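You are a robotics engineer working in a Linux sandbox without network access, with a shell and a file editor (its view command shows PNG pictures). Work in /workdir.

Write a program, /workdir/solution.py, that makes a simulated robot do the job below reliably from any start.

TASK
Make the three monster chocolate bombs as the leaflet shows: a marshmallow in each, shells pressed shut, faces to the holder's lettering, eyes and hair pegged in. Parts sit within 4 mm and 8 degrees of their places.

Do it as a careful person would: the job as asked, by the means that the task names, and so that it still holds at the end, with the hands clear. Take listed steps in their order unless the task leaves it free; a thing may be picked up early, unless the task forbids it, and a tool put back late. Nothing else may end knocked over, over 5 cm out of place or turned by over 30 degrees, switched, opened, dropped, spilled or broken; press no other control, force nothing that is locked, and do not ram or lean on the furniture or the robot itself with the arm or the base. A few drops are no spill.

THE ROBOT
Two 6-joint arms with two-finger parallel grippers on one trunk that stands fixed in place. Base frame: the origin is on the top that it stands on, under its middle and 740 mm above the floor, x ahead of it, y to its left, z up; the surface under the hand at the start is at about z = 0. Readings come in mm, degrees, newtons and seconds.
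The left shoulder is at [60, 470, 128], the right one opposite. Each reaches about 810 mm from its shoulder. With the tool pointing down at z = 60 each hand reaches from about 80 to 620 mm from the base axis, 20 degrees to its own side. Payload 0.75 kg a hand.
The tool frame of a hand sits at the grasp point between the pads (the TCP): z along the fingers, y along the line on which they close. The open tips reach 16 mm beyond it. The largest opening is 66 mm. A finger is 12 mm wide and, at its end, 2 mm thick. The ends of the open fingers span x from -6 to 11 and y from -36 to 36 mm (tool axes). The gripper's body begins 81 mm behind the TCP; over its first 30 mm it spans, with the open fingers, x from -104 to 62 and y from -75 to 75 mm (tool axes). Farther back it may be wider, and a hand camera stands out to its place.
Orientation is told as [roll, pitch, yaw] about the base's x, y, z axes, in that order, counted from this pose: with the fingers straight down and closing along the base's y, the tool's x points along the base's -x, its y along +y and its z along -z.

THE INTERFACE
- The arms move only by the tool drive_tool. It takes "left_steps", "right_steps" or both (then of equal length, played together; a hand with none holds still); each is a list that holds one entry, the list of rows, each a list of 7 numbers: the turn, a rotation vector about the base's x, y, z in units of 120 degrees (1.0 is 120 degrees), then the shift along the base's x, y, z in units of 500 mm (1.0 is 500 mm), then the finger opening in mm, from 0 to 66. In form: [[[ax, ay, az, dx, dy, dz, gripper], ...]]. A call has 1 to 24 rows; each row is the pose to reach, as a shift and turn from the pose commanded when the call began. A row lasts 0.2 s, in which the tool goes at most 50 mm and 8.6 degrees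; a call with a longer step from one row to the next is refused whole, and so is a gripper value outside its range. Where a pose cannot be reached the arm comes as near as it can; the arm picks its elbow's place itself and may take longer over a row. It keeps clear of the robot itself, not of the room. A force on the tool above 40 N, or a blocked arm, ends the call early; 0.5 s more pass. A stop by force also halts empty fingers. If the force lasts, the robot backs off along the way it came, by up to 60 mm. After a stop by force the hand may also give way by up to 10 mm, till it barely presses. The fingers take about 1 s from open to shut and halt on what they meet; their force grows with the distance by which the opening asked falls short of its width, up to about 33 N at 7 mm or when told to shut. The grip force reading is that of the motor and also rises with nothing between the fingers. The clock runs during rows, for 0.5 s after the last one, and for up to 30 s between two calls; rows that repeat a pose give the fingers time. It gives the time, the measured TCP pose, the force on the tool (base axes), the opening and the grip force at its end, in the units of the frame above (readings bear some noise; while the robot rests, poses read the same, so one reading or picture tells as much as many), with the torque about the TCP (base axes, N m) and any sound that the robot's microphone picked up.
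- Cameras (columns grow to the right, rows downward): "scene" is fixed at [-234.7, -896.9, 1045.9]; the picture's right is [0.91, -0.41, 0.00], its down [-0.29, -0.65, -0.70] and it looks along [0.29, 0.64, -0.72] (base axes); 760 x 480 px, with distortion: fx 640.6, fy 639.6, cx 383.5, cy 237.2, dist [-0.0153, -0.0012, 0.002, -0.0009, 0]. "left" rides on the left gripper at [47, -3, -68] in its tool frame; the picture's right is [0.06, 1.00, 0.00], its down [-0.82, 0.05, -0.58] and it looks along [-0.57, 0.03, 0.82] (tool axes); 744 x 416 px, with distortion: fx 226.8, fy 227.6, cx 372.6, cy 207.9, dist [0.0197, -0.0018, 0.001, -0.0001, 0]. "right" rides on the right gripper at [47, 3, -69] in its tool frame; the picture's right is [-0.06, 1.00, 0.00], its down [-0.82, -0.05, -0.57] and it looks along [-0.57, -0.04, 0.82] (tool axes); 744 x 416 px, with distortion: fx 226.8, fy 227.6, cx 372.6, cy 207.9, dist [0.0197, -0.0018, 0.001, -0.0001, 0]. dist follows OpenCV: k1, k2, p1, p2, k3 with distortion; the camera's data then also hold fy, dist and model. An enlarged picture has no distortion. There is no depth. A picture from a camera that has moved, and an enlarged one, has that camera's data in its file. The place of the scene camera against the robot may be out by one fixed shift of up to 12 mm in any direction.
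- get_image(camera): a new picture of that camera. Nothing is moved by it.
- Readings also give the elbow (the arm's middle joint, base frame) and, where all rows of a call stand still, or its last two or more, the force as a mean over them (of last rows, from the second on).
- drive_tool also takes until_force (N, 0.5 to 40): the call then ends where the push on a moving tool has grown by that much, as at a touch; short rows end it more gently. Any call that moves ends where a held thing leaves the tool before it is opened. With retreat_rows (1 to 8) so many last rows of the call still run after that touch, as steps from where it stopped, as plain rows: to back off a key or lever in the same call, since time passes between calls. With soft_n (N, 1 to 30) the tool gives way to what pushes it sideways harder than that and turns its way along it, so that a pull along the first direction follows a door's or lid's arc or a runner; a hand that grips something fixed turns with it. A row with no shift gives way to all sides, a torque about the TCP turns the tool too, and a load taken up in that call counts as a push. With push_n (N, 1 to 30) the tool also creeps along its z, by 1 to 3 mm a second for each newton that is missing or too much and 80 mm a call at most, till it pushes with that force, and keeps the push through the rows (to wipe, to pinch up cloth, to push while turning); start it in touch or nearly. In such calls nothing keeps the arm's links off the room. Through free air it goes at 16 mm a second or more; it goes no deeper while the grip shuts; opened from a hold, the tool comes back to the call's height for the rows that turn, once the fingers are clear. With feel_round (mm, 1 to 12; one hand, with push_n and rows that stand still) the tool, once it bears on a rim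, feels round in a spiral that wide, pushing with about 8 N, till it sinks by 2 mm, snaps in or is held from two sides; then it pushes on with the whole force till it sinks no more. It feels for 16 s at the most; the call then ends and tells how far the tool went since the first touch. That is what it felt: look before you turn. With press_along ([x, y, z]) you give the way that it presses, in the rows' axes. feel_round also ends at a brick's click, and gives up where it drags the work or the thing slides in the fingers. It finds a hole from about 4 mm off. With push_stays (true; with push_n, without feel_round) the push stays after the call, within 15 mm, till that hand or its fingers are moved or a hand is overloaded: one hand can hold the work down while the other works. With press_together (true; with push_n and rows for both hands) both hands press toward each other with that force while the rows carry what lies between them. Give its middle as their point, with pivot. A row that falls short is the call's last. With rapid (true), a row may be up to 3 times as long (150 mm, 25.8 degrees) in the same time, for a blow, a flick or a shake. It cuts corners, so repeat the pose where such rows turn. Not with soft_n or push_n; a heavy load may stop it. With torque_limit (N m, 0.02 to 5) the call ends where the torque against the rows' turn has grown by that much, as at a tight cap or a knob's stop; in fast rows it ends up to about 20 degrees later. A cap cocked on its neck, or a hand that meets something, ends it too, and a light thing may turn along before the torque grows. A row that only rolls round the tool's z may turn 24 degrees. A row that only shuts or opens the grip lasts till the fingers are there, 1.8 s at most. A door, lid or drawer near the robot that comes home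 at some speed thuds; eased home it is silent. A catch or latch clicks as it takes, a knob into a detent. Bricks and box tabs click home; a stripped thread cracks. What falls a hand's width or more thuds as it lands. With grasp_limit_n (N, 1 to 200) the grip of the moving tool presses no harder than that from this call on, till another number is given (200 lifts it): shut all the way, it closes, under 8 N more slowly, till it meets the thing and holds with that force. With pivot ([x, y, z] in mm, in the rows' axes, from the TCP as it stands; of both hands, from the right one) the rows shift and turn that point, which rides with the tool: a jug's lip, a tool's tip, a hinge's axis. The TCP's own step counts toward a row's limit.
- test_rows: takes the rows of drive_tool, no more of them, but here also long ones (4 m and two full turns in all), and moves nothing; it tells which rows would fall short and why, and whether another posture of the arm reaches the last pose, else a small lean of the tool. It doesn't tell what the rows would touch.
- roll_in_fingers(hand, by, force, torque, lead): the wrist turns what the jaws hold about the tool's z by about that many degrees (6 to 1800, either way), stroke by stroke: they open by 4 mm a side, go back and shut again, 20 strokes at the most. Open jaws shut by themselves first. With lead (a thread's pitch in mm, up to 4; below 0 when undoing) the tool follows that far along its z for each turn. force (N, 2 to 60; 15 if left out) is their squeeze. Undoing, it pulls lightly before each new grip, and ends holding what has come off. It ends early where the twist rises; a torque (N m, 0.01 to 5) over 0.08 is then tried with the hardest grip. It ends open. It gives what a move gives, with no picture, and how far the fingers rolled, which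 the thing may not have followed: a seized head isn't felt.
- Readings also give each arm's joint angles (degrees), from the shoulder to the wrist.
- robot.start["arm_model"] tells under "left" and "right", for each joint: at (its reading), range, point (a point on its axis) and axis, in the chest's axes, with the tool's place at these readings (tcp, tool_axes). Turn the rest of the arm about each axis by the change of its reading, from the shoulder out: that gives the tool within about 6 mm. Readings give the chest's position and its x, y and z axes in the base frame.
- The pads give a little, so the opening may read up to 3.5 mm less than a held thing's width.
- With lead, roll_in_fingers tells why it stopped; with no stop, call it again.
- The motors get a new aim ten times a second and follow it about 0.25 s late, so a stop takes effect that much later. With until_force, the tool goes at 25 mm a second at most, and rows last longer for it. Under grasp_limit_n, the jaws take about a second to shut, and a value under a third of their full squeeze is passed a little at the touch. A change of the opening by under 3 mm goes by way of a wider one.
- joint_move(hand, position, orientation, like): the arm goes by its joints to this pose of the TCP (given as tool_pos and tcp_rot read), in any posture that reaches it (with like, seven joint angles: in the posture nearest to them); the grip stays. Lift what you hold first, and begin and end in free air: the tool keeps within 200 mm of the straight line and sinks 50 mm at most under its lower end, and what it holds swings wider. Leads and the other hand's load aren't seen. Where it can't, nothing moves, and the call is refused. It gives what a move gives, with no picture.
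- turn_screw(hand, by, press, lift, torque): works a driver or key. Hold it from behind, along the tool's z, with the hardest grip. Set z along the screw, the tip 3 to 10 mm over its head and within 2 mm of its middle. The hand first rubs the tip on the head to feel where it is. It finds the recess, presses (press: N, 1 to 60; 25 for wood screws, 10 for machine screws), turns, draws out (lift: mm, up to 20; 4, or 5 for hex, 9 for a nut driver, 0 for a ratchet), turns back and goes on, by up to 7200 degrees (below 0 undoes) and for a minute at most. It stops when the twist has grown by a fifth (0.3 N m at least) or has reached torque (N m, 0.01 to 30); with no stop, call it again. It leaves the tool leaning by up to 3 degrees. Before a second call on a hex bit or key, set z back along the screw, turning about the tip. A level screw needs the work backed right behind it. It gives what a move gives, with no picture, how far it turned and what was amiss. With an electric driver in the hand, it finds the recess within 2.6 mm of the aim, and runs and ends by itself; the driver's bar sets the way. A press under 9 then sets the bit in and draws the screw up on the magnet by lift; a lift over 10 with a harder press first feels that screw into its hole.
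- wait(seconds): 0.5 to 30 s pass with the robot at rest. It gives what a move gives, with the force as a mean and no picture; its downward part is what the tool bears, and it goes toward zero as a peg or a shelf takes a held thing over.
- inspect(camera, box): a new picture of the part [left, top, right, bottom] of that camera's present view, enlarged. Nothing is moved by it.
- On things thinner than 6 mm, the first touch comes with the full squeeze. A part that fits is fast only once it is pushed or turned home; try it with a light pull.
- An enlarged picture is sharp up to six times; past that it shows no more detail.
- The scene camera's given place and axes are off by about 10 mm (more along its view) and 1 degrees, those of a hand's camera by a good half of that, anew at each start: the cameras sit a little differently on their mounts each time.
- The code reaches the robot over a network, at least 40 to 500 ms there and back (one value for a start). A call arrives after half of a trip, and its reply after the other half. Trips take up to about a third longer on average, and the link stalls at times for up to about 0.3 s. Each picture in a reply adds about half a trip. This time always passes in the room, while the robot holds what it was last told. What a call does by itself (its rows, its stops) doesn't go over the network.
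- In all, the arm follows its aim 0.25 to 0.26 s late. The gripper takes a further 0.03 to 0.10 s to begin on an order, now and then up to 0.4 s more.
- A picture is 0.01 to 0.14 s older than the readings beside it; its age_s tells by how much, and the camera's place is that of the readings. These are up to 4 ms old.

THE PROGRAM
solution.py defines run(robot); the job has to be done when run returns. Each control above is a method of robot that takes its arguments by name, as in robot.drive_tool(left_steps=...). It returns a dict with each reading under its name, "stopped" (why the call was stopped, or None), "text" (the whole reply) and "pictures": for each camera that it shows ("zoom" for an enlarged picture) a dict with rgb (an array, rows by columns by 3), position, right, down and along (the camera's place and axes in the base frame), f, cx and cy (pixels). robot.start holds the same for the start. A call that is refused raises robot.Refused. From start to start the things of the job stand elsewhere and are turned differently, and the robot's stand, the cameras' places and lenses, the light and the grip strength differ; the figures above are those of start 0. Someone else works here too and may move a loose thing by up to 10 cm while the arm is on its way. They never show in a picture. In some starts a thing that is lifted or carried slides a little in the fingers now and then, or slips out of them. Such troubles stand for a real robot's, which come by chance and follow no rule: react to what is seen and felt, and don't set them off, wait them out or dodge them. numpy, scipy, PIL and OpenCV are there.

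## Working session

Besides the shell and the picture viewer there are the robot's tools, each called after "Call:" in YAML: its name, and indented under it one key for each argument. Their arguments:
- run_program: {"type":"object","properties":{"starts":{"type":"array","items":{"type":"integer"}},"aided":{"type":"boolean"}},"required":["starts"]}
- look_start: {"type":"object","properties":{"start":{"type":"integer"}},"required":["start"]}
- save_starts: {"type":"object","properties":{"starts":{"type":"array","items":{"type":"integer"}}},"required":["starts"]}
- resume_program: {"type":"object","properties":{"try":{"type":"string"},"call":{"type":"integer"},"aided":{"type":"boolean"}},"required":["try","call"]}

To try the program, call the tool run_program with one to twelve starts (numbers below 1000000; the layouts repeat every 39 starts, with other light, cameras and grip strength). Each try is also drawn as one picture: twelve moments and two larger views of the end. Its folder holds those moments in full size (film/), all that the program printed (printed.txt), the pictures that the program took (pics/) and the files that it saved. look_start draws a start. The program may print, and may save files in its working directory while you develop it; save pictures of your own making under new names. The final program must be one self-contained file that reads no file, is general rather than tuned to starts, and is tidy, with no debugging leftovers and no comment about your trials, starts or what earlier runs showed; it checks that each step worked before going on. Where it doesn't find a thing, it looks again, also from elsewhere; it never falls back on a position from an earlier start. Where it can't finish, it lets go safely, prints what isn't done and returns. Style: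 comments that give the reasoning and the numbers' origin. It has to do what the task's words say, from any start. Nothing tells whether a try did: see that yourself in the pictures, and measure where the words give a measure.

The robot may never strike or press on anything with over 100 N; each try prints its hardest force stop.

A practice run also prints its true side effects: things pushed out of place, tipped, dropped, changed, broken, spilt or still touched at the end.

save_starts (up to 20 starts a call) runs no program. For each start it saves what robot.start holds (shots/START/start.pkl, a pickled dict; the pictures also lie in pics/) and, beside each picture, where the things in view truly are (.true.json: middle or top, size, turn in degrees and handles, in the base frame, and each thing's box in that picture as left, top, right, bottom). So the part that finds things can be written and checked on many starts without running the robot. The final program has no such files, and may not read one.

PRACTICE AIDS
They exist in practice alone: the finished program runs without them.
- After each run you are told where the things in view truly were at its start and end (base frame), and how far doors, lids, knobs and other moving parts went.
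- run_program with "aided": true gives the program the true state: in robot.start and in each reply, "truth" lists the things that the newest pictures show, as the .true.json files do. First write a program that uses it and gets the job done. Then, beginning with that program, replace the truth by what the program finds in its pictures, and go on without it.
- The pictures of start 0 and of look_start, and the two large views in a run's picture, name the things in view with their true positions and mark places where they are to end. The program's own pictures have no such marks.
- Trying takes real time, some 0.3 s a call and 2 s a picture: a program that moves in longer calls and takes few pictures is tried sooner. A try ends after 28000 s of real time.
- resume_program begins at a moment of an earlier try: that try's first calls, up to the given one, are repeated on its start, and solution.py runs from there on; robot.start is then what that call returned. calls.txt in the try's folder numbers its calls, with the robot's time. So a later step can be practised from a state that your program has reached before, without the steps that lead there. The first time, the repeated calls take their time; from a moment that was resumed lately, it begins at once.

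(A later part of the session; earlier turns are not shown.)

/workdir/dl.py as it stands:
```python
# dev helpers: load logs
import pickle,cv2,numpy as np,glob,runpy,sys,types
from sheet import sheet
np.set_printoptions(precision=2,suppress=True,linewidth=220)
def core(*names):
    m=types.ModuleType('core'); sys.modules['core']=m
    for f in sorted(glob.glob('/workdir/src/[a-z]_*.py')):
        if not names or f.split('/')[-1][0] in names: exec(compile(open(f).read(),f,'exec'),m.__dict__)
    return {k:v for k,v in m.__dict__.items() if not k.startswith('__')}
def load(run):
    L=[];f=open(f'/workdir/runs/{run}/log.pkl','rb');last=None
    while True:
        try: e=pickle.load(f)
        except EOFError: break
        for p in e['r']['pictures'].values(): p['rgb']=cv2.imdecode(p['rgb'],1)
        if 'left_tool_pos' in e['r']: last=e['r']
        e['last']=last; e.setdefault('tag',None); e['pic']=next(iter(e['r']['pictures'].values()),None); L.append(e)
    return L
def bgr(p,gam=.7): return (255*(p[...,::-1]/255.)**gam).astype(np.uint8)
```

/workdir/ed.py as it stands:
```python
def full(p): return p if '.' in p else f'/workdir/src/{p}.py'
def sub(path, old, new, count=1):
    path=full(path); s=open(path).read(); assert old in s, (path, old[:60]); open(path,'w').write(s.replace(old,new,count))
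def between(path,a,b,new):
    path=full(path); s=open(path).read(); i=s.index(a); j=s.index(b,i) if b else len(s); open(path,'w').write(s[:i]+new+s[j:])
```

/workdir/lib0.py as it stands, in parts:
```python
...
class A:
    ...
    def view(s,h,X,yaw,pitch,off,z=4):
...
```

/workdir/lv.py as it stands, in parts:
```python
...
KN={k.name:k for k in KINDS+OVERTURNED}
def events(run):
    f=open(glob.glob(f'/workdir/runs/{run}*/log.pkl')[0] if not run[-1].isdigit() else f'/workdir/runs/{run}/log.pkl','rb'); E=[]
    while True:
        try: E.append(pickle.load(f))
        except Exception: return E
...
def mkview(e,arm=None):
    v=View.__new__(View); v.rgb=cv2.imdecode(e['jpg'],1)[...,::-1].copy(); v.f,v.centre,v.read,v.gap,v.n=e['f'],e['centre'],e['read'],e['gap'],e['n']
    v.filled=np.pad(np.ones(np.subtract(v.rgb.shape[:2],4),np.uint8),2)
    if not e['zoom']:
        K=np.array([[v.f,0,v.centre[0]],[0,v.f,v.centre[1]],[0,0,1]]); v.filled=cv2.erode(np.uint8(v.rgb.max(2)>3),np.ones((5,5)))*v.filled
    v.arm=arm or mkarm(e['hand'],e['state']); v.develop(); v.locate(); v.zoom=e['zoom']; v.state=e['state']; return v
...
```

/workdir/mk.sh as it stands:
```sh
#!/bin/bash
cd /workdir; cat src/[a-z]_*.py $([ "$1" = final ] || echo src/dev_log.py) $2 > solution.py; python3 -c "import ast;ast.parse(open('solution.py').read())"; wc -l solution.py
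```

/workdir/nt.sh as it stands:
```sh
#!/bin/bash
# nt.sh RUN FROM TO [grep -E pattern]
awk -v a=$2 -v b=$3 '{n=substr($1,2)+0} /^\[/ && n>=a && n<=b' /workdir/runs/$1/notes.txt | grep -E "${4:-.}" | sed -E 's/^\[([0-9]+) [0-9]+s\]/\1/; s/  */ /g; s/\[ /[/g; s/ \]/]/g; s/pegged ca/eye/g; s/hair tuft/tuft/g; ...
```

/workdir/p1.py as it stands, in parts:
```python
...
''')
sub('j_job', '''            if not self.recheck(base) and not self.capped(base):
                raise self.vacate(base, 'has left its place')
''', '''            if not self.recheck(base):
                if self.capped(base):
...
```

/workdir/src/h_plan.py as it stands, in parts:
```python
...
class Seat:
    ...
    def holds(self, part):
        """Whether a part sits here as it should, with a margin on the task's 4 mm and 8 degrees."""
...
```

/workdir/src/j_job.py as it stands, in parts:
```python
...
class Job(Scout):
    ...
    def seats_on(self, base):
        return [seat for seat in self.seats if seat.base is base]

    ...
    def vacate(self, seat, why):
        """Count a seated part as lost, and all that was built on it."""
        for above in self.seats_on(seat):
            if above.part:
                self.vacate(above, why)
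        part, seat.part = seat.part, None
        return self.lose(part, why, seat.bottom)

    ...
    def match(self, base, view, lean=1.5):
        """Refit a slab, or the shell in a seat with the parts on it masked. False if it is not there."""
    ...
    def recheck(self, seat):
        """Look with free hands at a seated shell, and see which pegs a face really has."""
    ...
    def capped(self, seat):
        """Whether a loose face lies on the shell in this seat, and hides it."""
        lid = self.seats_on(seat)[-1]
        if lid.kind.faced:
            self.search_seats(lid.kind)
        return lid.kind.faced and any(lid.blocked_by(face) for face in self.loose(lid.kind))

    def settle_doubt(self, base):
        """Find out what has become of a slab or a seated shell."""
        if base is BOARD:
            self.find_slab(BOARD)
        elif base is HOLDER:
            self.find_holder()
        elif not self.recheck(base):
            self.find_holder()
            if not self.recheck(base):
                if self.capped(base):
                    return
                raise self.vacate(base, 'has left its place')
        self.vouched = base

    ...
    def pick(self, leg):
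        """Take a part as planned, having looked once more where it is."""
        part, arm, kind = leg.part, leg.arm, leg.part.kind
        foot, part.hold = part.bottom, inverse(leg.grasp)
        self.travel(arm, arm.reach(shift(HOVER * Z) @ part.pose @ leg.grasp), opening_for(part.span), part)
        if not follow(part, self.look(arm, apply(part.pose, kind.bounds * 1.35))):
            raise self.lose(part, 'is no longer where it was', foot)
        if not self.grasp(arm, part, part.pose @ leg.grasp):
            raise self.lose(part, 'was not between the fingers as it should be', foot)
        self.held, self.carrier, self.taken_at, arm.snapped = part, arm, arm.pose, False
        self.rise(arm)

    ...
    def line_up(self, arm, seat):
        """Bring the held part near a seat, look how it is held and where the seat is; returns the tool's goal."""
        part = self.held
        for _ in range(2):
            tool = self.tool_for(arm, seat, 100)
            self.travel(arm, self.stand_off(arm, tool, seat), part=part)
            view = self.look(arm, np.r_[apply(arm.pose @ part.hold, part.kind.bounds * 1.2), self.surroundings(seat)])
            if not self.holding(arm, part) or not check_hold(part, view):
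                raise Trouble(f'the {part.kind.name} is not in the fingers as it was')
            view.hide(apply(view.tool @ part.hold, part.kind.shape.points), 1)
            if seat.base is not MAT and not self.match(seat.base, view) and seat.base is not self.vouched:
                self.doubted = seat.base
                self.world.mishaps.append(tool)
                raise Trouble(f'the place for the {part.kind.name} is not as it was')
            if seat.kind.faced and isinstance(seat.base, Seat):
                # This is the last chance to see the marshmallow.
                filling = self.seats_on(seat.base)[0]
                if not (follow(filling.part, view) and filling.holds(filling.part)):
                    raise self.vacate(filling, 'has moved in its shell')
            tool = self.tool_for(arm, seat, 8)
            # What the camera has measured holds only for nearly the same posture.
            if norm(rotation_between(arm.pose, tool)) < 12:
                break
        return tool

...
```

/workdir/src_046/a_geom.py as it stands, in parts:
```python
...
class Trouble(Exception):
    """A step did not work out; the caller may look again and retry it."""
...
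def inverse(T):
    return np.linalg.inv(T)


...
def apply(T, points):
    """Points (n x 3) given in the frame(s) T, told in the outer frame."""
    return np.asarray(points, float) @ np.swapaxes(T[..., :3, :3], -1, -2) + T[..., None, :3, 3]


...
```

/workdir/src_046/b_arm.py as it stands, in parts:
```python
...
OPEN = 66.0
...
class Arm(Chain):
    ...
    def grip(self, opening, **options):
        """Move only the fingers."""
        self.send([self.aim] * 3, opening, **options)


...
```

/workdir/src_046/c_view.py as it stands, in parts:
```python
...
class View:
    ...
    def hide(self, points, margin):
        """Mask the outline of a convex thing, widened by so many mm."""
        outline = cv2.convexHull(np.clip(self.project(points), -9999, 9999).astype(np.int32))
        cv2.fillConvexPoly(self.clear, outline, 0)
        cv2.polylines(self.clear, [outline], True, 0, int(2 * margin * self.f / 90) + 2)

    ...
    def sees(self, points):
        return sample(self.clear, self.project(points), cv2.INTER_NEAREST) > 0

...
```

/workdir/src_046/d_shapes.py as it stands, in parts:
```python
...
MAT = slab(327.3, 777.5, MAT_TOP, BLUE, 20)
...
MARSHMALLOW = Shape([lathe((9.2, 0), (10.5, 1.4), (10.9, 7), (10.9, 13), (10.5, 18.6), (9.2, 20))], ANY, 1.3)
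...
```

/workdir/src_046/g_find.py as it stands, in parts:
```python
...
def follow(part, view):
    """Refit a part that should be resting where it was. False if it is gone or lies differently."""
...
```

```bash
cd /workdir && for r in 159 160; do echo == $r; W=130 ./nt.sh 047_start$r 230 9999 "SKEW|AGAIN|GRASP|TROUBLE|STOPPED|bear 6|PLAN |SNAP|DO " | sed -E 's/to goal.*//; s/gap [0-9.]+ 0>.*\/-?[0-9]+ ?//; s/cost [0-9.]+ //; s/\[[0-9 -]+\] tilt/tilt/' | tr '\n' '|' | sed 's/|\([0-9]* PLAN\)/\n\1/g' | sed -E 's/\|[0-9]+ /|/g'; echo; done; W=200 ./nt.sh 047_start163 262 345
```

```text
== 159
239 PLAN gF tilt 28 left lean 14 |GRASP True tips 3.8 origin 14.9 gap 52.5|SKEW [2.7 -4.3 0]|bear 6 miss [-0.2 0.4 -6.5] |TROUBLE the gF did not stay as it was put
263 PLAN gF tilt 18 left lean 3 |GRASP True tips 52 origin 52.5 gap 52.0|bear 6 miss [0.8 -0.5 -0] |AGAIN
285 PLAN gF tilt 0 left lean 0 |GRASP True tips 50.1 origin 50.7 gap 52.8|TROUBLE the place for the gF is not as it was|DO put_back|DO settle_doubt|DO recheck|AGAIN
308 PLAN gF tilt 1 left lean 1 |GRASP True tips 54.7 origin 49.1 gap 51.5|TROUBLE the mm has moved in its shell|DO put_back
354 PLAN mm tilt 1 left lean 1 via [427.8 358.6 17] tilt 0.0@0 yaw -0 0.3s|GRASP True tips 54.2 origin 49.3 gap 50.4|TROUBLE the gF does not go in|DO put_back
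388 PLAN mm tilt 1 left lean 1 via [427.8 358.6 17] tilt 0.0@0 yaw -0 0.3s|GRASP True tips 52.2 origin 49.5 gap 51.3|TROUBLE the gF does not go in|DO put_back
423 PLAN mm tilt 0 left lean 0 via [427.8 358.6 17] tilt 0.0@0 yaw -0 0.3s|GRASP True tips 53.8 origin 49.1 gap 51.6|TROUBLE the gF does not go in|DO put_back
457 PLAN mm tilt 1 left lean 1 via [427.8 358.6 17] tilt 0.0@0 yaw -0 0.3s|GRASP True tips 53.9 origin 48.9 gap 50.6|TROUBLE the gF does not go in|DO put_back
496 PLAN mm tilt 2 left lean 2 via [427.8 358.6 17] tilt 0.0@0 yaw -0 0.3s|GRASP True tips 52.7 origin 48.9 gap 50.9|TROUBLE the gF does not go in|DO put_back
530 PLAN mm tilt 2 left lean 2 via [427.8 358.6 17] tilt 0.0@0 yaw -0 0.3s|GRASP True tips 53.6 origin 49.1 gap 51.1|TROUBLE the gF does not go in|DO put_back
564 PLAN mm tilt 2 left lean 13 via [427.8 358.6 17] tilt 0.0@0 yaw -0 0.3s|GRASP True tips 52.9 origin 49.4 gap 52.0|TROUBLE the gF does not go in|DO put_back
598 PLAN mm tilt 2 left lean 17 via [427.8 358.6 17] tilt 0.0@0 yaw -0 0.4s|GRASP True tips 54.2 origin 49.1 gap 51.0|TROUBLE the gF does not go in|DO put_back|
== 160
240 PLAN gF tilt 18 left lean 11 |GRASP True tips 5.1 origin 11.6 gap 53.5|SKEW [-0.8 -4.1 0]|bear 6 miss [0 0.6 -4.6] |AGAIN
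263 PLAN gF tilt 1 left lean 1 |GRASP True tips 50.7 origin 50.3 gap 53.4|TROUBLE the place for the gF is not as it was|DO put_back|DO settle_doubt|DO recheck|DO find_slab|DO recheck|DO search_seats|AGAIN
300 PLAN gF tilt 1 left lean 1 |GRASP True tips 50.9 origin 48.9 gap 51.7|TROUBLE the place for the gF is not as it was|DO put_back|DO settle_doubt|DO recheck|DO find_slab|DO recheck|DO search_seats|AGAIN
337 PLAN gF tilt 0 left lean 0 |GRASP True tips 50.6 origin 49.5 gap 53.2|TROUBLE the place for the gF is not as it was|DO put_back|DO settle_doubt|DO recheck|DO find_slab|DO recheck|DO search_seats|AGAIN
375 PLAN gF tilt 0 left lean 23 |GRASP True tips 50.1 origin 48.7 gap 52.1|TROUBLE the place for the gF is not as it was|DO put_back|DO settle_doubt|DO recheck|DO find_slab|DO recheck|DO search_seats|AGAIN
412 PLAN gF tilt 0 left lean 0 |GRASP True tips 49.5 origin 49 gap 53.3|TROUBLE the place for the gF is not as it was|DO put_back|DO settle_doubt|DO recheck|DO find_slab|DO recheck|DO search_seats|AGAIN
449 PLAN gF tilt 0 left lean 22 |GRASP True tips 49.7 origin 49.2 gap 52.9|TROUBLE the place for the gF is not as it was|DO put_back|DO settle_doubt|DO recheck|DO find_slab|DO recheck|AGAIN
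486 PLAN gF tilt 0 left lean 30 |GRASP True tips 53.7 origin 49.1 gap 51.6|TROUBLE the mm has moved in its shell|DO put_back
537 PLAN mm tilt 0 left lean 0 via [435.4 355.3 17] tilt 0.0@0 yaw -0 0.3s|TROUBLE the gF is no longer where it was
542 PLAN mm tilt 3 left lean 3 via [435.4 355.3 17] tilt 0.0@0 yaw -0 0.3s|GRASP True tips 53.2 origin 48.6 gap 50.3|TROUBLE the gF does not go in|DO put_back
578 PLAN mm tilt 2 left lean 2 via [435.4 355.3 17] tilt 0.0@0 yaw -0 0.3s|GRASP True tips 52.5 origin 49.6 gap 52.0|TROUBLE the gF does not go in|DO put_back
612 PLAN mm tilt 1 left lean 1 via [435.4 355.3 17] tilt 0.0@0 yaw -0 0.3s|GRASP True tips 53.3 origin 49.8 gap 51.0|TROUBLE the gF does not go in|DO put_back|
262 bear 6 miss [0.2 0.3 -4.3] gap 52 0>1.3/3 0>3.6/9 0>0.0/3 
266 truth gB[136 92 38] t0 y124; mm[137 91 45] t0 y-124; gF[135 92 64] t7 y2;
266 follow gF 0.72 ok moved [-1.7 -1.5 1.4 -3.5 6.5 -2.7] [137.2 92.4 50.9] tilt 7.4@27 yaw -87
266 PLAN gF [139 93 62] tilt 7 cost 0 left lean 2 to goal [138.8 93.9 49.5] tilt 0.0@-139 yaw -85 0.1s
268 truth gB[136 92 38] t0 y124; mm[137 91 45] t0 y-124; gF[135 92 64] t7 y2;
268 follow gF 0.65 ok moved [-0 0.2 1.3 -0.4 1.1 -0] [137.1 92.6 52.2] tilt 8.5@26 yaw -87
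271 descend 3 miss [0.1 -0.1 -0.1] rot 0.4 F [-0 1 0]
272 grip 53.2
272 GRASP True tips 51 origin 52.2 gap 53.2
275 truth gB[136 93 38] t0 y124; mm[136 92 45] t0 y-125; gF[133 88 93] t3 y4;
275 hold gF 0.69 ok gap 53.2 moved [0.3 0.4 -0.3 0.5 0.5 -0.1] [136.5 89.2 81.2] tilt 4.3@37 yaw -85
275 base gB 0.86 ok moved [0.5 0.6 -0.2 0 -0 0] [139.3 94.6 26.1] tilt 0.0@-133 yaw -85
275 follow mm 0 BAD moved [-4 -4 0 0 0 0] [136 89.5 35.1] tilt 0.0@62 yaw -85
275 TROUBLE the mm has moved in its shell
275 DO put_back
276 grip 53.2
281 descend 3 miss [0.6 1.2 -0.6] rot 0.1 F [0 -0 3]
285 truth gB[135 93 38] t0 y124; mm[136 92 45] t0 y-125; gF[134 92 63] t10 y1;
285 id g [139 93 57] 1 gF/10:0.46 gF^/149:0.32 gF^/167:0.13
287 truth gB[135 93 38] t0 y124; mm[136 92 45] t0 y-125; gF[134 92 63] t10 y1;
287 id g [139 93 57] 2 gF/5:0.44 gF^/140:0.22 gF^/175:0.22
289 truth gB[135 93 38] t0 y124; mm[136 92 45] t0 y-125; gF[134 92 63] t10 y1;
289 id g [139 93 57] 3 gF/10:0.64 gF^/172:0.26 gF^/155:0.21
289 -> gF [137.9 94 63] tilt 10.1@48 yaw -88
292 truth gB[135 93 38] t0 y124; mm[136 92 45] t0 y-125; gF[134 92 63] t10 y1;
292 id white [140 94 44] 1 eye/34:0.50 eye/33:0.50 eye/48:0.47
294 truth gB[135 93 38] t0 y124; mm[136 92 45] t0 y-125; gF[134 92 63] t10 y1;
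294 id white [140 94 44] 2 eye/95:0.35 eye/121:0.31 eye/180:0.30
300 spots dark[225 -169]0.81 dark[308 -168]0.76 dark[261 -168]0.75 dark[336 -168]0.69 white[261 79]0.47 white[241 141]0.42 white[22 193]0.37 white[239 30]0.33 white[258 117]0.31 white[299 403]0.30 whi
302 truth
302 id white [261 79 33] 1 mm/86:0.28 eye/180:0.24 eye/55:0.22
304 truth
304 id white [261 79 33] 2 eye/122:0.24 eye/51:0.23 eye/92:0.22
304 spots dark[225 -169]0.81 dark[308 -168]0.76 dark[261 -168]0.75 dark[336 -168]0.69 white[261 79]0.47 white[241 141]0.42 white[22 193]0.37 white[239 30]0.33 white[258 117]0.31 white[299 403]0.30 whi
306 truth
306 id white [241 142 33] 1 eye/120:0.45 mm/97:0.37 eye/91:0.34
308 truth
308 id white [241 142 33] 2 eye/87:0.32 eye/127:0.32 eye/56:0.27
308 spots dark[225 -169]0.81 dark[308 -168]0.76 dark[261 -168]0.75 dark[336 -168]0.69 white[261 79]0.47 white[241 141]0.42 white[22 193]0.37 white[239 30]0.33 white[258 117]0.31 white[299 403]0.30 whi
310 truth
310 id white [22 193 9] 1 mm/0:0.00 mm/90:0.00 eye/0:0.00
312 truth
312 id white [22 193 9] 2 mm/0:0.00 mm/90:0.00 eye/0:0.00
312 spots dark[225 -169]0.81 dark[308 -168]0.76 dark[261 -168]0.75 dark[336 -168]0.69 white[261 79]0.47 white[241 141]0.42 white[22 193]0.37 white[239 30]0.33 white[258 117]0.31 white[299 403]0.30 whi
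314 truth
314 id white [239 30 21] 1 eye/49:0.22 eye/93:0.20 mm/90:0.13
316 truth
316 id white [239 30 21] 2 eye/93:0.15 eye/125:0.14 eye/47:0.13
316 PLAN mm [138 94 63] tilt 10 cost 0.3 left lean 10 via [425.6 362.4 17] tilt 0.0@0 yaw -0 0.3s
319 truth gB[135 93 38] t0 y124; mm[136 92 45] t0 y-125;
319 follow gF 0.79 ok moved [-0.1 0.3 0.8 1.1 -0.2 0.2] [136.4 92.7 52.3] tilt 9.2@45 yaw -88
322 descend 3 miss [0.1 0.2 0.6] rot 0.3 F [-1 0 1]
323 grip 51.9
323 GRASP True tips 50.6 origin 52.3 gap 51.9
326 truth
326 hold gF 0.78 ok gap 51.9 moved [-0.1 0.3 -0.7 -0 0.4 0.1] [415.6 397.7 41.8] tilt 0.5@-8 yaw 0
331 descend 5 miss [-0.2 0.3 -1.4] rot 0.4 F [-2 1 6] 0>0.0/6
335 truth
335 follow gF 0.87 ok moved [-2.1 -0.2 1.1 0.5 -0.6 0.4] [423.5 362.2 18.1] tilt 0.8@-139 yaw 0
335 DO find_slab
341 slab 0.75 moved [-0.2 0.3 0 -0 0 0]
341 DO search_seats
343 truth gB[135 94 38] t0 y126; mm[136 93 45] t0 y-123;
343 id white [139 95 44] 1 mm/0:0.95 mm/108:0.69 eye/36:0.51
343 -> mm [139.6 95 45.1] tilt 0.1@-120 yaw -1
343 PLAN gF [423 362 30] tilt 1 cost 0.2 left lean 1 to goal [139.1 94.8 49.1] tilt 0.0@-133 yaw -85 0.4s
```

```bash
cd /workdir && W=200 ./nt.sh 047_start160 240 300 "truth|hold|base|GRASP|bear|follow|heard" | head -30; W=200 ./nt.sh 047_start159 263 318 "truth|hold|base|GRASP|bear|follow|heard" | head -30; python3 lv.py 047_start163 275 270 389; sed -n '/def sees/,/def hide/p;/def hide/,/^$/p' src/c_view.py
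```

```text
240 truth pB[290 -75 38] t0 y100; mm[290 -76 45] t0 y41;
240 follow mm 0.99 ok moved [-0.3 -0.5 0.4 -0.2 0 0] [297.5 -77.4 35.9] tilt 0.2@87 yaw 180
240 base pB 0.93 ok moved [0.1 -0.4 0.2 -0.1 -0.1 -0] [297.8 -77.3 26.5] tilt 0.2@147 yaw 180
243 truth
243 follow gF 0.81 ok moved [-0.4 0.6 0.8 0.9 -0.2 -0.1] [127.4 143.8 11.6] tilt 18.7@-178 yaw 139
247 GRASP True tips 5.1 origin 11.6 gap 53.5
250 truth gB[290 92 38] t0 y-119; mm[291 92 45] t0 y86;
250 hold gF 0.8 ok gap 53.5 moved [-0.1 0.1 0.2 -0.3 -0.1 0.4] [329.8 114.7 82.1] tilt 0.5@108 yaw 180
250 base gB 0.88 ok moved [-0.6 0.1 0.9 -0 0 -0] [298.8 90.3 27.2] tilt 0.0@25 yaw 180
250 follow mm 1 ok moved [-0.1 0 1 -0 0 0] [299.5 90.1 37.2] tilt 0.0@59 yaw 180
259 bear 6 miss [0 0.6 -4.6] gap 53.5 0>3.1/10 0>0.1/7 
263 truth gB[290 93 38] t0 y-119; mm[291 93 45] t0 y87;
263 follow gF 0.67 ok moved [-0.6 0.7 1.3 0.8 0.6 -4.5] [298.2 91.1 51.4] tilt 1.0@-55 yaw 175
265 truth gB[290 93 38] t0 y-119; mm[291 93 45] t0 y87;
265 follow gF 0.76 ok moved [0.1 0.2 -1.2 -0.7 -0.1 -0.1] [298.3 91.2 50.3] tilt 0.4@-13 yaw 175
269 TEXT ['heard: snap']
269 GRASP True tips 50.7 origin 50.3 gap 53.4
272 truth gB[322 69 72] t1 y-115; mm[323 69 80] t1 y91;
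272 hold gF 0.78 ok gap 53.5 moved [-0.9 0.8 -1.3 -0.4 -0.1 0.1] [330.2 67 83.2] tilt 0.8@102 yaw 179
272 base gB 0 BAD moved [-0.7 1.2 -0 -0 -0 0] [298.1 91.5 26.3] tilt 0.0@134 yaw 180
282 truth gB[289 94 38] t0 y-119; mm[290 95 45] t0 y86;
282 base gB 0.45 BAD moved [-0.5 1.8 3 -0.5 -0.5 0] [298.3 92.2 29.3] tilt 0.7@139 yaw 180
284 truth gB[289 94 38] t0 y-119; mm[290 95 45] t0 y86;
284 base gB 0.52 BAD moved [-1.3 1.9 2.8 -0.6 0.3 -0] [297.5 92.2 29.1] tilt 0.7@59 yaw 180
286 truth gB[289 94 38] t0 y-119; mm[290 95 45] t0 y86;
286 base gB 0.51 BAD moved [-1.4 2.5 3 0.1 0.6 -0] [297.3 92.8 29.3] tilt 0.6@-8 yaw 180
294 truth gB[289 94 38] t0 y-119; mm[290 95 45] t0 y86;
294 base gB 0.46 BAD moved [-0.2 2.8 3.3 0.5 -0.5 -0] [298.3 93.2 29.6] tilt 0.7@-134 yaw 180
296 truth gB[289 94 38] t0 y-119; mm[290 95 45] t0 y86;
296 base gB 0.45 BAD moved [-0.2 2.1 2.8 -0.4 -0.5 0] [298.3 92.5 29.1] tilt 0.6@146 yaw 180
263 truth gB[319 70 38] t0 y-87; mm[320 70 45] t0 y147;
265 truth gB[319 70 38] t0 y-87; mm[320 70 45] t0 y147;
265 follow gF 0.69 ok moved [-0.6 0.5 0.4 -0.1 0.8 -0.2] [325.5 67.4 52.5] tilt 18.0@128 yaw 176
269 GRASP True tips 52 origin 52.5 gap 52.0
272 truth gB[319 72 37] t0 y-87; mm[319 71 45] t0 y147;
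272 hold gF 0.75 ok gap 52 moved [-0.2 0.2 -1.4 0.5 0.2 -0.1] [350.3 36.4 83.5] tilt 0.1@-51 yaw 175
272 base gB 0.91 ok moved [-0.7 0.8 0.4 0 0 0] [322 72.3 26.7] tilt 0.1@-45 yaw 175
272 follow mm 0.92 ok moved [0.8 0.2 -0 -0.1 -0.6 -0] [322.3 71.7 36.4] tilt 0.6@175 yaw 175
281 bear 6 miss [0.8 -0.5 -0] gap 52 0>-0.1/-0 0>0.8/1 0>0.5/0 3>-0.3/2 6>-0.3/6 0>0.6/-0 
285 truth gB[318 72 38] t0 y-86; mm[319 71 45] t0 y148;
285 follow gF 0.86 ok moved [-0.8 0.5 0.8 -0 0.2 -0] [321.2 72.9 50.5] tilt 0.3@1 yaw 175
287 truth gB[318 72 38] t0 y-86; mm[319 71 45] t0 y148;
287 follow gF 0.76 ok moved [0 0.2 0.2 0.3 -0.5 0.2] [321.3 73.1 50.7] tilt 0.4@-131 yaw 175
291 TEXT ['heard: snap']
291 GRASP True tips 50.1 origin 50.7 gap 52.8
294 truth gB[354 64 71] t1 y-86; mm[354 63 78] t1 y148;
294 hold gF 0.78 ok gap 52.8 moved [-0.3 0.3 -2.2 0.1 -0.3 0.2] [356.4 65 81.8] tilt 0.6@-171 yaw 175
294 base gB 0.05 BAD moved [-0.1 0.8 0.1 -0 -0 -0] [321.9 73.1 26.4] tilt 0.0@119 yaw 175
304 truth gB[319 73 38] t0 y-86; mm[319 72 45] t0 y148;
304 base gB 0.44 BAD moved [0.8 1 2.9 -0.3 -0.6 0] [322.8 73.4 29.2] tilt 0.7@157 yaw 175
306 truth gB[319 73 38] t0 y-86; mm[319 72 45] t0 y148;
306 base gB 0.58 ok moved [0 1.9 3.1 0.6 -0.3 -0] [322 74.2 29.4] tilt 0.7@-120 yaw 175
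308 truth gB[319 73 38] t0 y-86; mm[319 72 45] t0 y148;
310 truth gB[319 73 38] t0 y-86; mm[319 72 45] t0 y148;
310 follow gF 0.81 ok moved [-0.1 0.3 -0.7 0.5 1 0.1] [321.8 73.7 49.1] tilt 1.9@-9 yaw 176
314 GRASP True tips 54.7 origin 49.1 gap 51.5
317 truth gB[286 53 71] t2 y-86; mm[286 52 79] t2 y148;
317 hold gF 0.78 ok gap 51.5 moved [1.3 0.4 -1.1 -0.4 -1.6 0.1] [288.1 54.1 82.2] tilt 1.9@-173 yaw 176
317 base gB 0.06 BAD moved [0.6 -0.4 -0.2 0 0 0] [322.6 73.8 26.1] tilt 0.0@-37 yaw 175
317 follow mm 0.12 BAD moved [-2.3 1.6 0.2 -0 -0 0] [319.8 75.1 39.4] tilt 0.0@142 yaw 175
    def hide(self, points, margin):
        """Mask the outline of a convex thing, widened by so many mm."""
        outline = cv2.convexHull(np.clip(self.project(points), -9999, 9999).astype(np.int32))
        cv2.fillConvexPoly(self.clear, outline, 0)
        cv2.polylines(self.clear, [outline], True, 0, int(2 * margin * self.f / 90) + 2)

    def sees(self, points):
        return sample(self.clear, self.project(points), cv2.INTER_NEAREST) > 0

    def values(self, weights, points):
        return self.channel(weights, self.project(points))


class Edges:
    """Model points, each paired with the edge that a picture shows nearest to it.

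    An edge and the camera span a plane, on which the model point ought to lie. planes holds
    their normals in the camera's frame, so a misfit comes out in mm at the thing itself.
    """

    def __init__(self, view, T, points, outward, weights, channel, reach, mask=None):
        world = apply(T, points)
        pixels, depth = view.project(world), np.maximum(view.local(world)[:, 2], 2)
        spacing = np.maximum(reach * view.f / depth / 8, 0.5 + view.f / 2000)
        stations = np.arange(-10, 11)
        lines = pixels[:, None] + (spacing[:, None] * stations)[..., None] * outward[:, None]
        beside = (outward[:, ::-1] * [1, -1])[:, None] * (1 + view.f / 1000)
        profile = sum(view.channel(channel, lines + k * beside) for k in (-1, 0, 1)) / 3
        shown = sample(view.clear if mask is None else mask, lines, cv2.INTER_NEAREST) > 0
        drop = step_between(profile[:, :-2], profile[:, 2:], channel) * shown[:, :-2] * shown[:, 2:]
        peak = (drop[:, 1:-1] >= drop[:, :-2]) & (drop[:, 1:-1] >= drop[:, 2:])
        nearness = np.exp(-0.5 * (stations[2:-2] * (spacing * depth / view.f)[:, None] / (0.7 * reach)) ** 2)
        best = np.argmax(np.sqrt(np.maximum(drop[:, 1:-1], 0)) * peak * nearness, 1)
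        before, at, after = (drop[np.arange(len(best)), best + k] for k in range(3))
        offset = best - 8 + np.clip((before - after) / np.minimum(2 * (before - 2 * at + after), -1e-9), -0.5, 0.5)
        found = (pixels + (offset * spacing)[:, None] * outward - view.centre) / view.f
        planes = np.c_[outward, -(outward * found).sum(1)]
        keep = shown[:, 8:13].all(1) & (depth > 15)
        self.view, self.points, self.planes = view, points[keep], unit(planes[keep])
        self.worth = weights[keep]
        # A step of 2 % in the channel is grain; from 8 % on it is a sure edge.
        self.weights = self.worth * np.clip((at[keep] - 0.02) / 0.06, 0, 1)

    def misfit(self, T, camera=None):
        camera = self.view.pose if camera is None else camera
        return (((apply(T, self.points) - place(camera)) @ camera[:3, :3]) * self.planes).sum(1)


def along_line(view, T, line, spacing):
    """Evenly spaced points of a model's polyline, with its left-hand normals in the picture."""
    pixels = view.project(apply(T, line))
    length = np.r_[0, np.cumsum(norm(np.diff(line, axis=0)) + 1e-9)]
    stations = np.arange(spacing / 2, length[-1], spacing)
    piece = np.searchsorted(length, stations) - 1
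    points = np.array([np.interp(stations, length, column) for column in line.T]).T
    return points, unit(np.diff(pixels, axis=0))[piece][:, ::-1] * [1, -1]


class Shape:
    """A thing as convex pieces, which give its outline, and marks drawn on it.

    A mark is (polyline, channel, weight, facing): seen from where facing points, the line runs
    clockwise round the area that is the stronger in that channel. With no facing it lies on a
    ball about the origin. A weight, and the trust in the outline, may be a function of the
    points and the camera's place.
    """

    def __init__(self, pieces, channel, spacing, marks=(), trust=1.0):
        self.pieces, self.channel, self.spacing, self.marks = pieces, channel, spacing, marks
        self.trust = trust
        self.points = np.concatenate(pieces)

    def outline(self, view, T):
        hulls = [piece[cv2.convexHull(np.float32(view.project(apply(T, piece))), returnPoints=False)[:, 0]]
                 for piece in self.pieces]
        corners = [view.project(apply(T, hull)) for hull in hulls]
        found = []
        for i, hull in enumerate(hulls):
            points, outward = along_line(view, T, np.r_[hull, hull[:1]], self.spacing)
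            pixels, free = view.project(apply(T, points)), np.ones(len(points), bool)
            for other in corners[:i] + corners[i + 1:]:
                sides = unit(np.roll(other, -1, 0) - other)[:, ::-1] * [1, -1]
                free &= ((pixels[:, None] - other) * sides).sum(2).max(1) > 2
            found.append((points[free], outward[free]))
        return [np.concatenate(part) for part in zip(*found)]

    def lines(self, view, T):
        """The edges that this view should show: points, outward normals, weights and channel."""
        eye = apply(inverse(T), [place(view.pose)])[0]
        found = [(*self.outline(view, T), self.trust, self.channel)]
        for line, channel, weight, facing in self.marks:
            spacing = min(self.spacing, norm(np.diff(line, axis=0)).sum() / 20)
            points, outward = along_line(view, T, line, spacing)
            seen = angle(points if facing is None else facing, eye - points) < 72
            if seen.any():
                found.append((points[seen], outward[seen], weight, channel))
        return [(points, outward, weight(points, eye) if callable(weight) else np.full(len(points), weight), channel)
                for points, outward, weight, channel in found]

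    def edges(self, view, T, reach):
        return [Edges(view, T, *line, reach) for line in self.lines(view, T)]


def fit(shape, T, views, reaches, spread, prior=None, slack=0.0):
    """Pull pose T onto the edges in the views. Returns the pose and the share of edges that agree.

    spread is how far the pose may plausibly lie from the prior (three shifts and three turns in
    base axes, or a 6 x 6 covariance). Each view before the last may be off by slack mm.
    """
    prior = T if prior is None else prior
    count = 6 + 3 * (len(views) - 1)
    stiffness = np.eye(count) / max(slack, 0.01) ** 2
    stiffness[:6, :6] = np.diag(1 / np.square(spread)) if np.ndim(spread) == 1 else np.linalg.inv(spread)
    offsets, agreement = np.zeros((len(views), 3)), 0.0
    for reach in reaches:
        found = [(i, edges) for i, view in enumerate(views) for edges in shape.edges(view, shift(offsets[i]) @ T, reach)]
        weights, worth = (np.concatenate([getattr(edges, name) for _, edges in found]) for name in ('weights', 'worth'))
        if weights.sum() < 6:
            return T, 0.0
        for _ in range(4):
            misfit = np.concatenate([edges.misfit(shift(offsets[i]) @ T) for i, edges in found])
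            rows = []
            for i, edges in found:
                normals = edges.planes @ edges.view.pose[:3, :3].T
                rows.append(np.c_[leverage(edges.points @ T[:3, :3].T, normals), np.kron(np.eye(len(views))[i, :-1], normals)])
            J = np.concatenate(rows)
            # An edge point is good to about 0.25 mm; those far from the rest count little.
            pull = weights / (1 + (misfit / (0.3 * reach)) ** 2) / (0.25**2 + (0.2 * reach) ** 2)
            state = np.r_[twist_between(prior, T), offsets[:-1].ravel()]
            step = -np.linalg.solve(J.T @ (J * pull[:, None]) + stiffness, J.T @ (pull * misfit) + stiffness @ state)
            T = nudged(T, step[:6])
            offsets[:-1] += step[6:].reshape(-1, 3)
        agreement = (weights / (1 + (misfit / (0.35 * reach)) ** 4)).sum() / worth.sum()
    return T, agreement


def contrast(shape, T, view, shifts, width):
    """For each shift of pose T: how strongly the picture steps across the model's edges.

    Returns the sum over the edge points in view and their count; width is the tolerance in mm.
    """
    total, count = np.zeros((2, len(shifts)))
    for points, outward, weights, channel in shape.lines(view, T):
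        world = apply(T, points)
        across = outward * (width * view.f / np.maximum(view.local(world)[:, 2:], 15))
        pixels = view.project(world + shifts[:, None])
        shown = weights * np.minimum(*(sample(view.clear, pixels + k * across, cv2.INTER_NEAREST) for k in (-1, 1)))
        step = step_between(*(view.channel(channel, pixels + k * across) for k in (-1, 1)), channel)
        total, count = total + (np.tanh(step / 0.25) * shown).sum(1), count + shown.sum(1)
    return np.array([total, count])
```

View /workdir/v/s1.png

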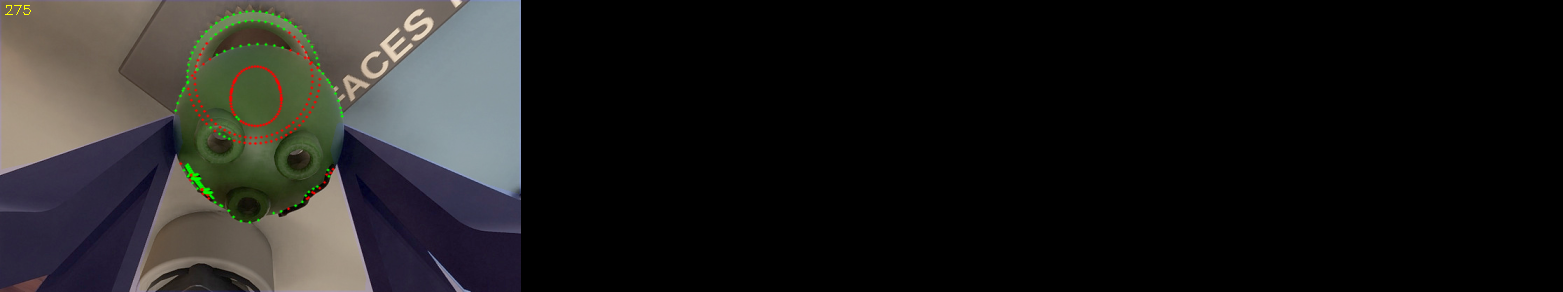

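```bash
cd /workdir && cat > p2.py <<'E'
from ed import sub
sub('j_job', '''            if not self.recheck(base):
                if self.capped(base):
                    return
                raise self.vacate(base, 'has left its place')
''', '''            if not self.recheck(base) and not self.capped(base):
                raise self.vacate(base, 'has left its place')
''')
sub('j_job', '''            if seat.base is not MAT and not self.match(seat.base, view) and seat.base is not self.vouched:
''', '''            seen = seat.base is not MAT and self.match(seat.base, view)
            if not seen and seat.base not in (MAT, self.vouched):
''')
sub('j_job', '''            if seat.kind.faced and isinstance(seat.base, Seat):
                # This is the last chance to see the marshmallow.
                filling = self.seats_on(seat.base)[0]
                if not (follow(filling.part, view) and filling.holds(filling.part)):
                    raise self.vacate(filling, 'has moved in its shell')
''', '''            if seen and seat.kind.faced:
                # This is the last chance to see the marshmallow, unless the face hides it already.
                filling = self.seats_on(seat.base)[0]
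                shown = view.sees(apply(filling.pose, MARSHMALLOW.points)).mean() > 0.5
                if shown and not (follow(filling.part, view) and filling.holds(filling.part)):
                    raise self.vacate(filling, 'has moved in its shell')
''')
sub('j_job', '''        foot, part.hold = part.bottom, inverse(leg.grasp)
''', '''        foot, part.hold, arm.snapped = part.bottom, inverse(leg.grasp), False
''')
sub('j_job', '''        self.held, self.carrier, self.taken_at, arm.snapped = part, arm, arm.pose, False
''', '''        if arm.snapped and kind.faced:
            part.shut = True
            arm.grip(OPEN)
            raise Trouble(f'the {kind.name} has snapped shut under the squeeze, so it stays')
        self.held, self.carrier, self.taken_at = part, arm, arm.pose
''')
E
python3 p2.py; ./mk.sh; sed -n 1,30p t67.py; W=200 ./nt.sh 047_start153 376 412 "truth|hold|base|GRASP|bear|follow|heard|id |TROUB|DO" | head -40
```

```text
2366 solution.py
from lv import *
def at(run,n):
    E=events(run); e=[e for e in E if e['what']=='plan' and e['n']<=n][-1]; st=e['state']; W=mkworld(st); arms=[mkarm(h,st) for h in('left','right')]
    for a,vals in zip(arms,st['arms']): a.read=vals[9]; a.gap=vals[10]; a.lead=vals[8]
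    seats=recipe(W)
    for s,i in zip(seats,st['seats']): s.part=None if i is None else W.parts[i]
    return W,arms,seats
380 bear 6 miss [-0.3 1.6 -3.8] gap 54.1 0>3.7/5 3>3.5/8 0>0.3/3 
384 truth mm[358 -12 45] t0 y-127; oB[357 -13 38] t0 y157;
384 follow oF 0.52 ok moved [1.2 -1.1 0.2 -0.1 -2.2 0] [354.8 -15.6 50.6] tilt 2.2@178 yaw 9
386 truth mm[358 -12 45] t0 y-127; oB[357 -13 38] t0 y157;
386 follow oF 0.48 BAD moved [-1.4 1.3 3.8 0.6 -0.4 -3] [353.4 -14.3 54.4] tilt 2.6@-171 yaw 6
386 TROUBLE the oF is no longer where it was
389 truth mm[358 -12 45] t0 y-127; oB[357 -13 38] t0 y157;
389 id o [354 -16 59] 1 oF/10:0.51 oF^/172:0.23 oF^/140:0.20
392 truth mm[358 -12 45] t0 y-127; oB[357 -13 38] t0 y157;
392 id o [354 -16 59] 2 oF/6:0.36 oF^/163:0.27 oF^/140:0.21
400 DO find_slab
407 DO search_seats
409 truth mm[358 -12 45] t0 y-127; oB[357 -13 38] t0 y157;
409 id o [353 -13 54] 1 oF/10:0.47 oF^/146:0.21 oF^/167:0.20
411 truth mm[358 -12 45] t0 y-127; oB[357 -13 38] t0 y157;
411 id o [353 -13 54] 2 oF/12:0.63 oF^/177:0.29 oF^/152:0.27
```

```bash
cd /workdir && echo "presses:"; for f in 12 17 22; do echo $f $(cat runs/0[34]*/notes.txt | grep -c "bear $f ") $(cat runs/0[34]*/notes.txt | grep "bear $f " | grep -c SNAP); done; grep -H "bear 22 " runs/0[34]*/notes.txt | cut -c1-170; cat lv.py | head -40
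```

```text
presses:
12 270 267
17 3 0
22 3 0
runs/041_start127/notes.txt:[343 581s]    bear 22 miss [1.  0.1 0.6] gap 3.2 0>0.6/2 0>0.3/2 3>-0.8/9 6>-0.1/9 9>0.0/12 12>-0.0/14 15>-0.1/18 18>-0.1/19 21>-0.1/23 0>0.6/
runs/042_start128/notes.txt:[786 1395s]    bear 22 miss [ 0.5 -0.9 -0.3] gap 3.0 0>0.8/4 3>0.4/6 6>0.3/9 9>0.2/11 12>0.2/16 15>0.1/19 18>0.0/18 21>0.0/20 24>-0.1/25 0>0.4
runs/042_start128/notes.txt:[849 1491s]    bear 22 miss [ 0.7 -0.8 -0.9] gap 2.0 0>1.0/4 0>0.3/3 3>1.0/6 6>1.2/7 9>0.9/5 12>-0.3/11 15>0.6/15 18>0.5/15 21>0.4/18 24>0.5/2
# log viewer: python3 lv.py RUN n1 n2 ...   (overlays of the fits made on the views numbered so)
from dl import *
globals().update(core())
KN={k.name:k for k in KINDS+OVERTURNED}
def events(run):
    f=open(glob.glob(f'/workdir/runs/{run}*/log.pkl')[0] if not run[-1].isdigit() else f'/workdir/runs/{run}/log.pkl','rb'); E=[]
    while True:
        try: E.append(pickle.load(f))
        except Exception: return E
def mkarm(hand,st):
    a=Arm.__new__(Arm); Chain.__init__(a,hand); a.hand=hand; a.told=Chain(hand)
    a.zero_error,a.base,a.mount,a.told_mount,a.finger_mount,a.aim,a.bias,a.opening=st['arms'][hand=='right'][:8]; return a
def mkview(e,arm=None):
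    v=View.__new__(View); v.rgb=cv2.imdecode(e['jpg'],1)[...,::-1].copy(); v.f,v.centre,v.read,v.gap,v.n=e['f'],e['centre'],e['read'],e['gap'],e['n']
    v.filled=np.pad(np.ones(np.subtract(v.rgb.shape[:2],4),np.uint8),2)
    if not e['zoom']:
        K=np.array([[v.f,0,v.centre[0]],[0,v.f,v.centre[1]],[0,0,1]]); v.filled=cv2.erode(np.uint8(v.rgb.max(2)>3),np.ones((5,5)))*v.filled
    v.arm=arm or mkarm(e['hand'],e['state']); v.develop(); v.locate(); v.zoom=e['zoom']; v.state=e['state']; return v
def mkworld(st):
    W=World(); W.slabs={globals()[k]:T for k,T in st['slabs'].items() if T is not None}
    for n,T,fx in st['parts']: W.parts.append(Part(KN[n],T)); W.parts[-1].fixed=fx
    return W
def overlay(v,items,gam=.7,mask=True):
    im=bgr(v.rgb,gam).copy()
    if mask: im[v.clear==0,0]=np.minimum(im[v.clear==0,0].astype(int)+30,255)
    for sh,T in items:
        for e in sh.edges(v,T,.8):
            for p,w in zip(v.project(apply(T,e.points)),e.weights/np.maximum(e.worth,1e-3)*(abs(e.misfit(T))<.3)): cv2.circle(im,tuple((p*16).astype(int)),22,(0,255,0) if w>.5 else (0,0,255),-1,cv2.LINE_AA,4)
    return im
def show(run,ns,out='v/s1.png',cols=3,scale=.7):
    E=events(run); ims=[]; lab=[]
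    for e in E:
        if e['what']=='view' and e['n'] in ns:
            it=[(KN[x['kind']].shape if x['kind'] in KN else globals()[x['kind']],x['pose']) for x in E if x.get('view')==e['n']]+[(KN[x['result'][0][1]].shape,x['result'][0][2]) for x in E if x['what']=='identify' and x['views'][-1]==e['n'] and x['result']]
            ims.append(overlay(mkview(e),it)); lab.append(e['n'])
    sheet(ims,out,cols,scale,lab)
if __name__=='__main__': show(sys.argv[1],list(map(int,sys.argv[2:])))
```

```bash
cd /workdir && W=170 ./nt.sh 041_start127 318 350 "bear|follow|hold|TEXT|GRASP|truth" | cut -c1-170; cat > t101.py <<'E'
from lv import *
out=[]
for d in sorted(glob.glob('runs/046*')+glob.glob('runs/043*')):
    E=events(d[5:]); V={e['n']:e for e in E if e['what']=='view'}
    for e in E:
        if e['what']=='hold' and 'face' in e['kind']:
            m=[x for x in E if x.get('view')==e['view'] and x['what']=='follow' and 'marsh' in x['kind']]
            if not m: continue
            v=mkview(V[e['view']]); v.hide(apply(e['pose'],KN[e['kind']].shape.points),1)
            out.append((round(v.sees(apply(m[0]['prior'],MARSHMALLOW.points)).mean(),2),round(m[0]['score'],2)))
print(sorted(out))
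E
python3 t101.py
```

```text
326 bear 17 miss [-0.3 -0.5 1.1] gap 3.1 0>0.3/2 0>-0.4/1 3>-0.7/3 6>-0.1/7 9>-0.1/10 12>-0.1/13 15>-0.0/15 18>-0.1/17 0>0.5/4 
329 truth oB[312 60 38] t0 y2; mm[312 60 45] t0 y-167;
329 follow oF 0.87 ok moved [0.5 -0.7 -0.4 0.1 0.4 1.7] [309 60.1 49.6] tilt 0.8@-43 yaw -105
343 bear 22 miss [1 0.1 0.6] gap 3.2 0>0.6/2 0>0.3/2 3>-0.8/9 6>-0.1/9 9>0.0/12 12>-0.0/14 15>-0.1/18 18>-0.1/19 21>-0.1/23 0>0.6/4 
347 truth
347 follow pF 0.78 ok moved [-0.1 -1 -0.1 -1 0.1 0.1] [301.4 234.3 17.4] tilt 0.9@165 yaw 5
[(np.float64(0.34), np.float64(1.0)), (np.float64(0.42), np.float64(1.0)), (np.float64(0.48), np.float64(0.99)), (np.float64(0.49), np.float64(1.0)), (np.float64(0.53), np.float64(1.0)), (np.float64(0.55), np.float64(0.99)), (np.float64(0.6), np.float64(0.96)), (np.float64(0.61), np.float64(0.99)), (np.float64(0.61), np.float64(1.0)), (np.float64(0.65), np.float64(0.98)), (np.float64(0.69), np.float64(1.0)), (np.float64(0.72), np.float64(0.99)), (np.float64(0.72), np.float64(1.0)), (np.float64(0.74), np.float64(0.99)), (np.float64(0.74), np.float64(0.99)), (np.float64(0.76), np.float64(0.98)), (np.float64(0.78), np.float64(0.82)), (np.float64(0.79), np.float64(0.91)), (np.float64(0.8), np.float64(0.9)), (np.float64(0.8), np.float64(0.99)), (np.float64(0.81), np.float64(0.97)), (np.float64(0.82), np.float64(0.94)), (np.float64(0.82), np.float64(0.99)), (np.float64(0.83), np.float64(0.83)), (np.float64(0.83), np.float64(0.98)), (np.float64(0.85), np.float64(0.99)), (np.float64(0.86), np.float64(0.89)), (np.float64(0.86), np.float64(0.91)), (np.float64(0.86), np.float64(0.99)), (np.float64(0.86), np.float64(0.99)), (np.float64(0.88), np.float64(0.6)), (np.float64(0.88), np.float64(0.98)), (np.float64(0.88), np.float64(1.0)), (np.float64(0.89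), np.float64(0.98)), (np.float64(0.9), np.float64(0.96)), (np.float64(0.9), np.float64(0.98)), (np.float64(0.9), np.float64(1.0)), (np.float64(0.92), np.float64(0.99)), (np.float64(0.92), np.float64(0.99)), (np.float64(0.92), np.float64(0.99)), (np.float64(0.98), np.float64(0.9)), (np.float64(0.98), np.float64(0.96)), (np.float64(0.98), np.float64(0.99)), (np.float64(0.98), np.float64(1.0)), (np.float64(1.0), np.float64(0.1)), (np.float64(1.0), np.float64(0.83)), (np.float64(1.0), np.float64(0.87)), (np.float64(1.0), np.float64(0.88)), (np.float64(1.0), np.float64(0.88)), (np.float64(1.0), np.float64(0.88)), (np.float64(1.0), np.float64(0.91)), (np.float64(1.0), np.float64(0.94)), (np.float64(1.0), np.float64(0.95)), (np.float64(1.0), np.float64(0.98)), (np.float64(1.0), np.float64(0.99)), (np.float64(1.0), np.float64(0.99)), (np.float64(1.0), np.float64(0.99)), (np.float64(1.0), np.float64(0.99)), (np.float64(1.0), np.float64(1.0)), (np.float64(1.0), np.float64(1.0)), (np.float64(1.0), np.float64(1.0))]
```

```bash
cd /workdir && sed -i 's/MARSHMALLOW.points)).mean() > 0.5/MARSHMALLOW.points)).mean() > 0.3/' src/j_job.py && ./mk.sh && cat t76.py && W=220 ./nt.sh 046_start152 150 9999 "truth.*(mm|B)" | tail -12; grep -h VERDICT runs/0{38,39,40,43,46}*/notes.txt | sed -E 's/.*off \(([0-9.]+), .(\w+).*/\1 \2/' | sort -n | awk '{printf "%s %s; ", $1, $2}'
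```

```text
2366 solution.py
# offsets of marshmallows from their bottom shells, from the truth in the logs: first and last seen
from lv import *
rows=[]
for d in sorted(glob.glob(sys.argv[1])):
    E=events(d[5:]); seen={}
    for e in E:
        if e['what']=='view' and e.get('truth') and e['state']['seats']:
            T=e['truth']
            for b in [t for t in T if 'bottom' in t['name'] and abs(t['centre'][2]-38)<2]:
                for m in [t for t in T if 'marsh' in t['name'] and abs(t['centre'][2]-45)<3 and norm(np.subtract(t['centre'],b['centre'])[:2])<15]:
                    k=COLOURS.index(b['name'].split()[0])
                    if e['state']['seats'][3+k] is not None: seen.setdefault(k,[]).append((e['n'],norm(np.subtract(m['centre'],b['centre'])[:2]),m.get('tilt')))
    print(d[5:],*['%.1f>%.1f(%d,t%s)'%(v[0][1],v[-1][1],v[-1][0],v[-1][2]) for k,v in sorted(seen.items())])
1.7 eye; 1.7 eye; 1.8 eye; 1.8 eye; 1.8 eye; 1.9 eye; 2.0 eye; 2.0 eye; 2.0 eye; 2.0 green; 2.0 tuft; 2.0 tuft; 2.0 tuft; 2.0 tuft; 2.0 tuft; 2.1 tuft; 2.1 tuft; 2.2 eye; 2.2 marsh; 2.2 orange; 2.2 purple; 2.2 tuft; 2.2 tuft; 2.2 tuft; 2.3 eye; 2.3 eye; 2.3 tuft; 2.3 tuft; 2.4 eye; 2.4 eye; 2.4 eye; 2.4 eye; 2.4 eye; 2.4 purple; 2.6 eye; 2.7 eye; 2.7 eye; 2.7 tuft; 2.8 marsh; 3.2 marsh; 3.6 marsh; 82.1 marsh; 83.7 marsh; 85.0 marsh; 86.0 marsh; 86.0 marsh; 167.0 marsh; 167.0 marsh; 167.6 marsh; 303.0 tuft; 
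```

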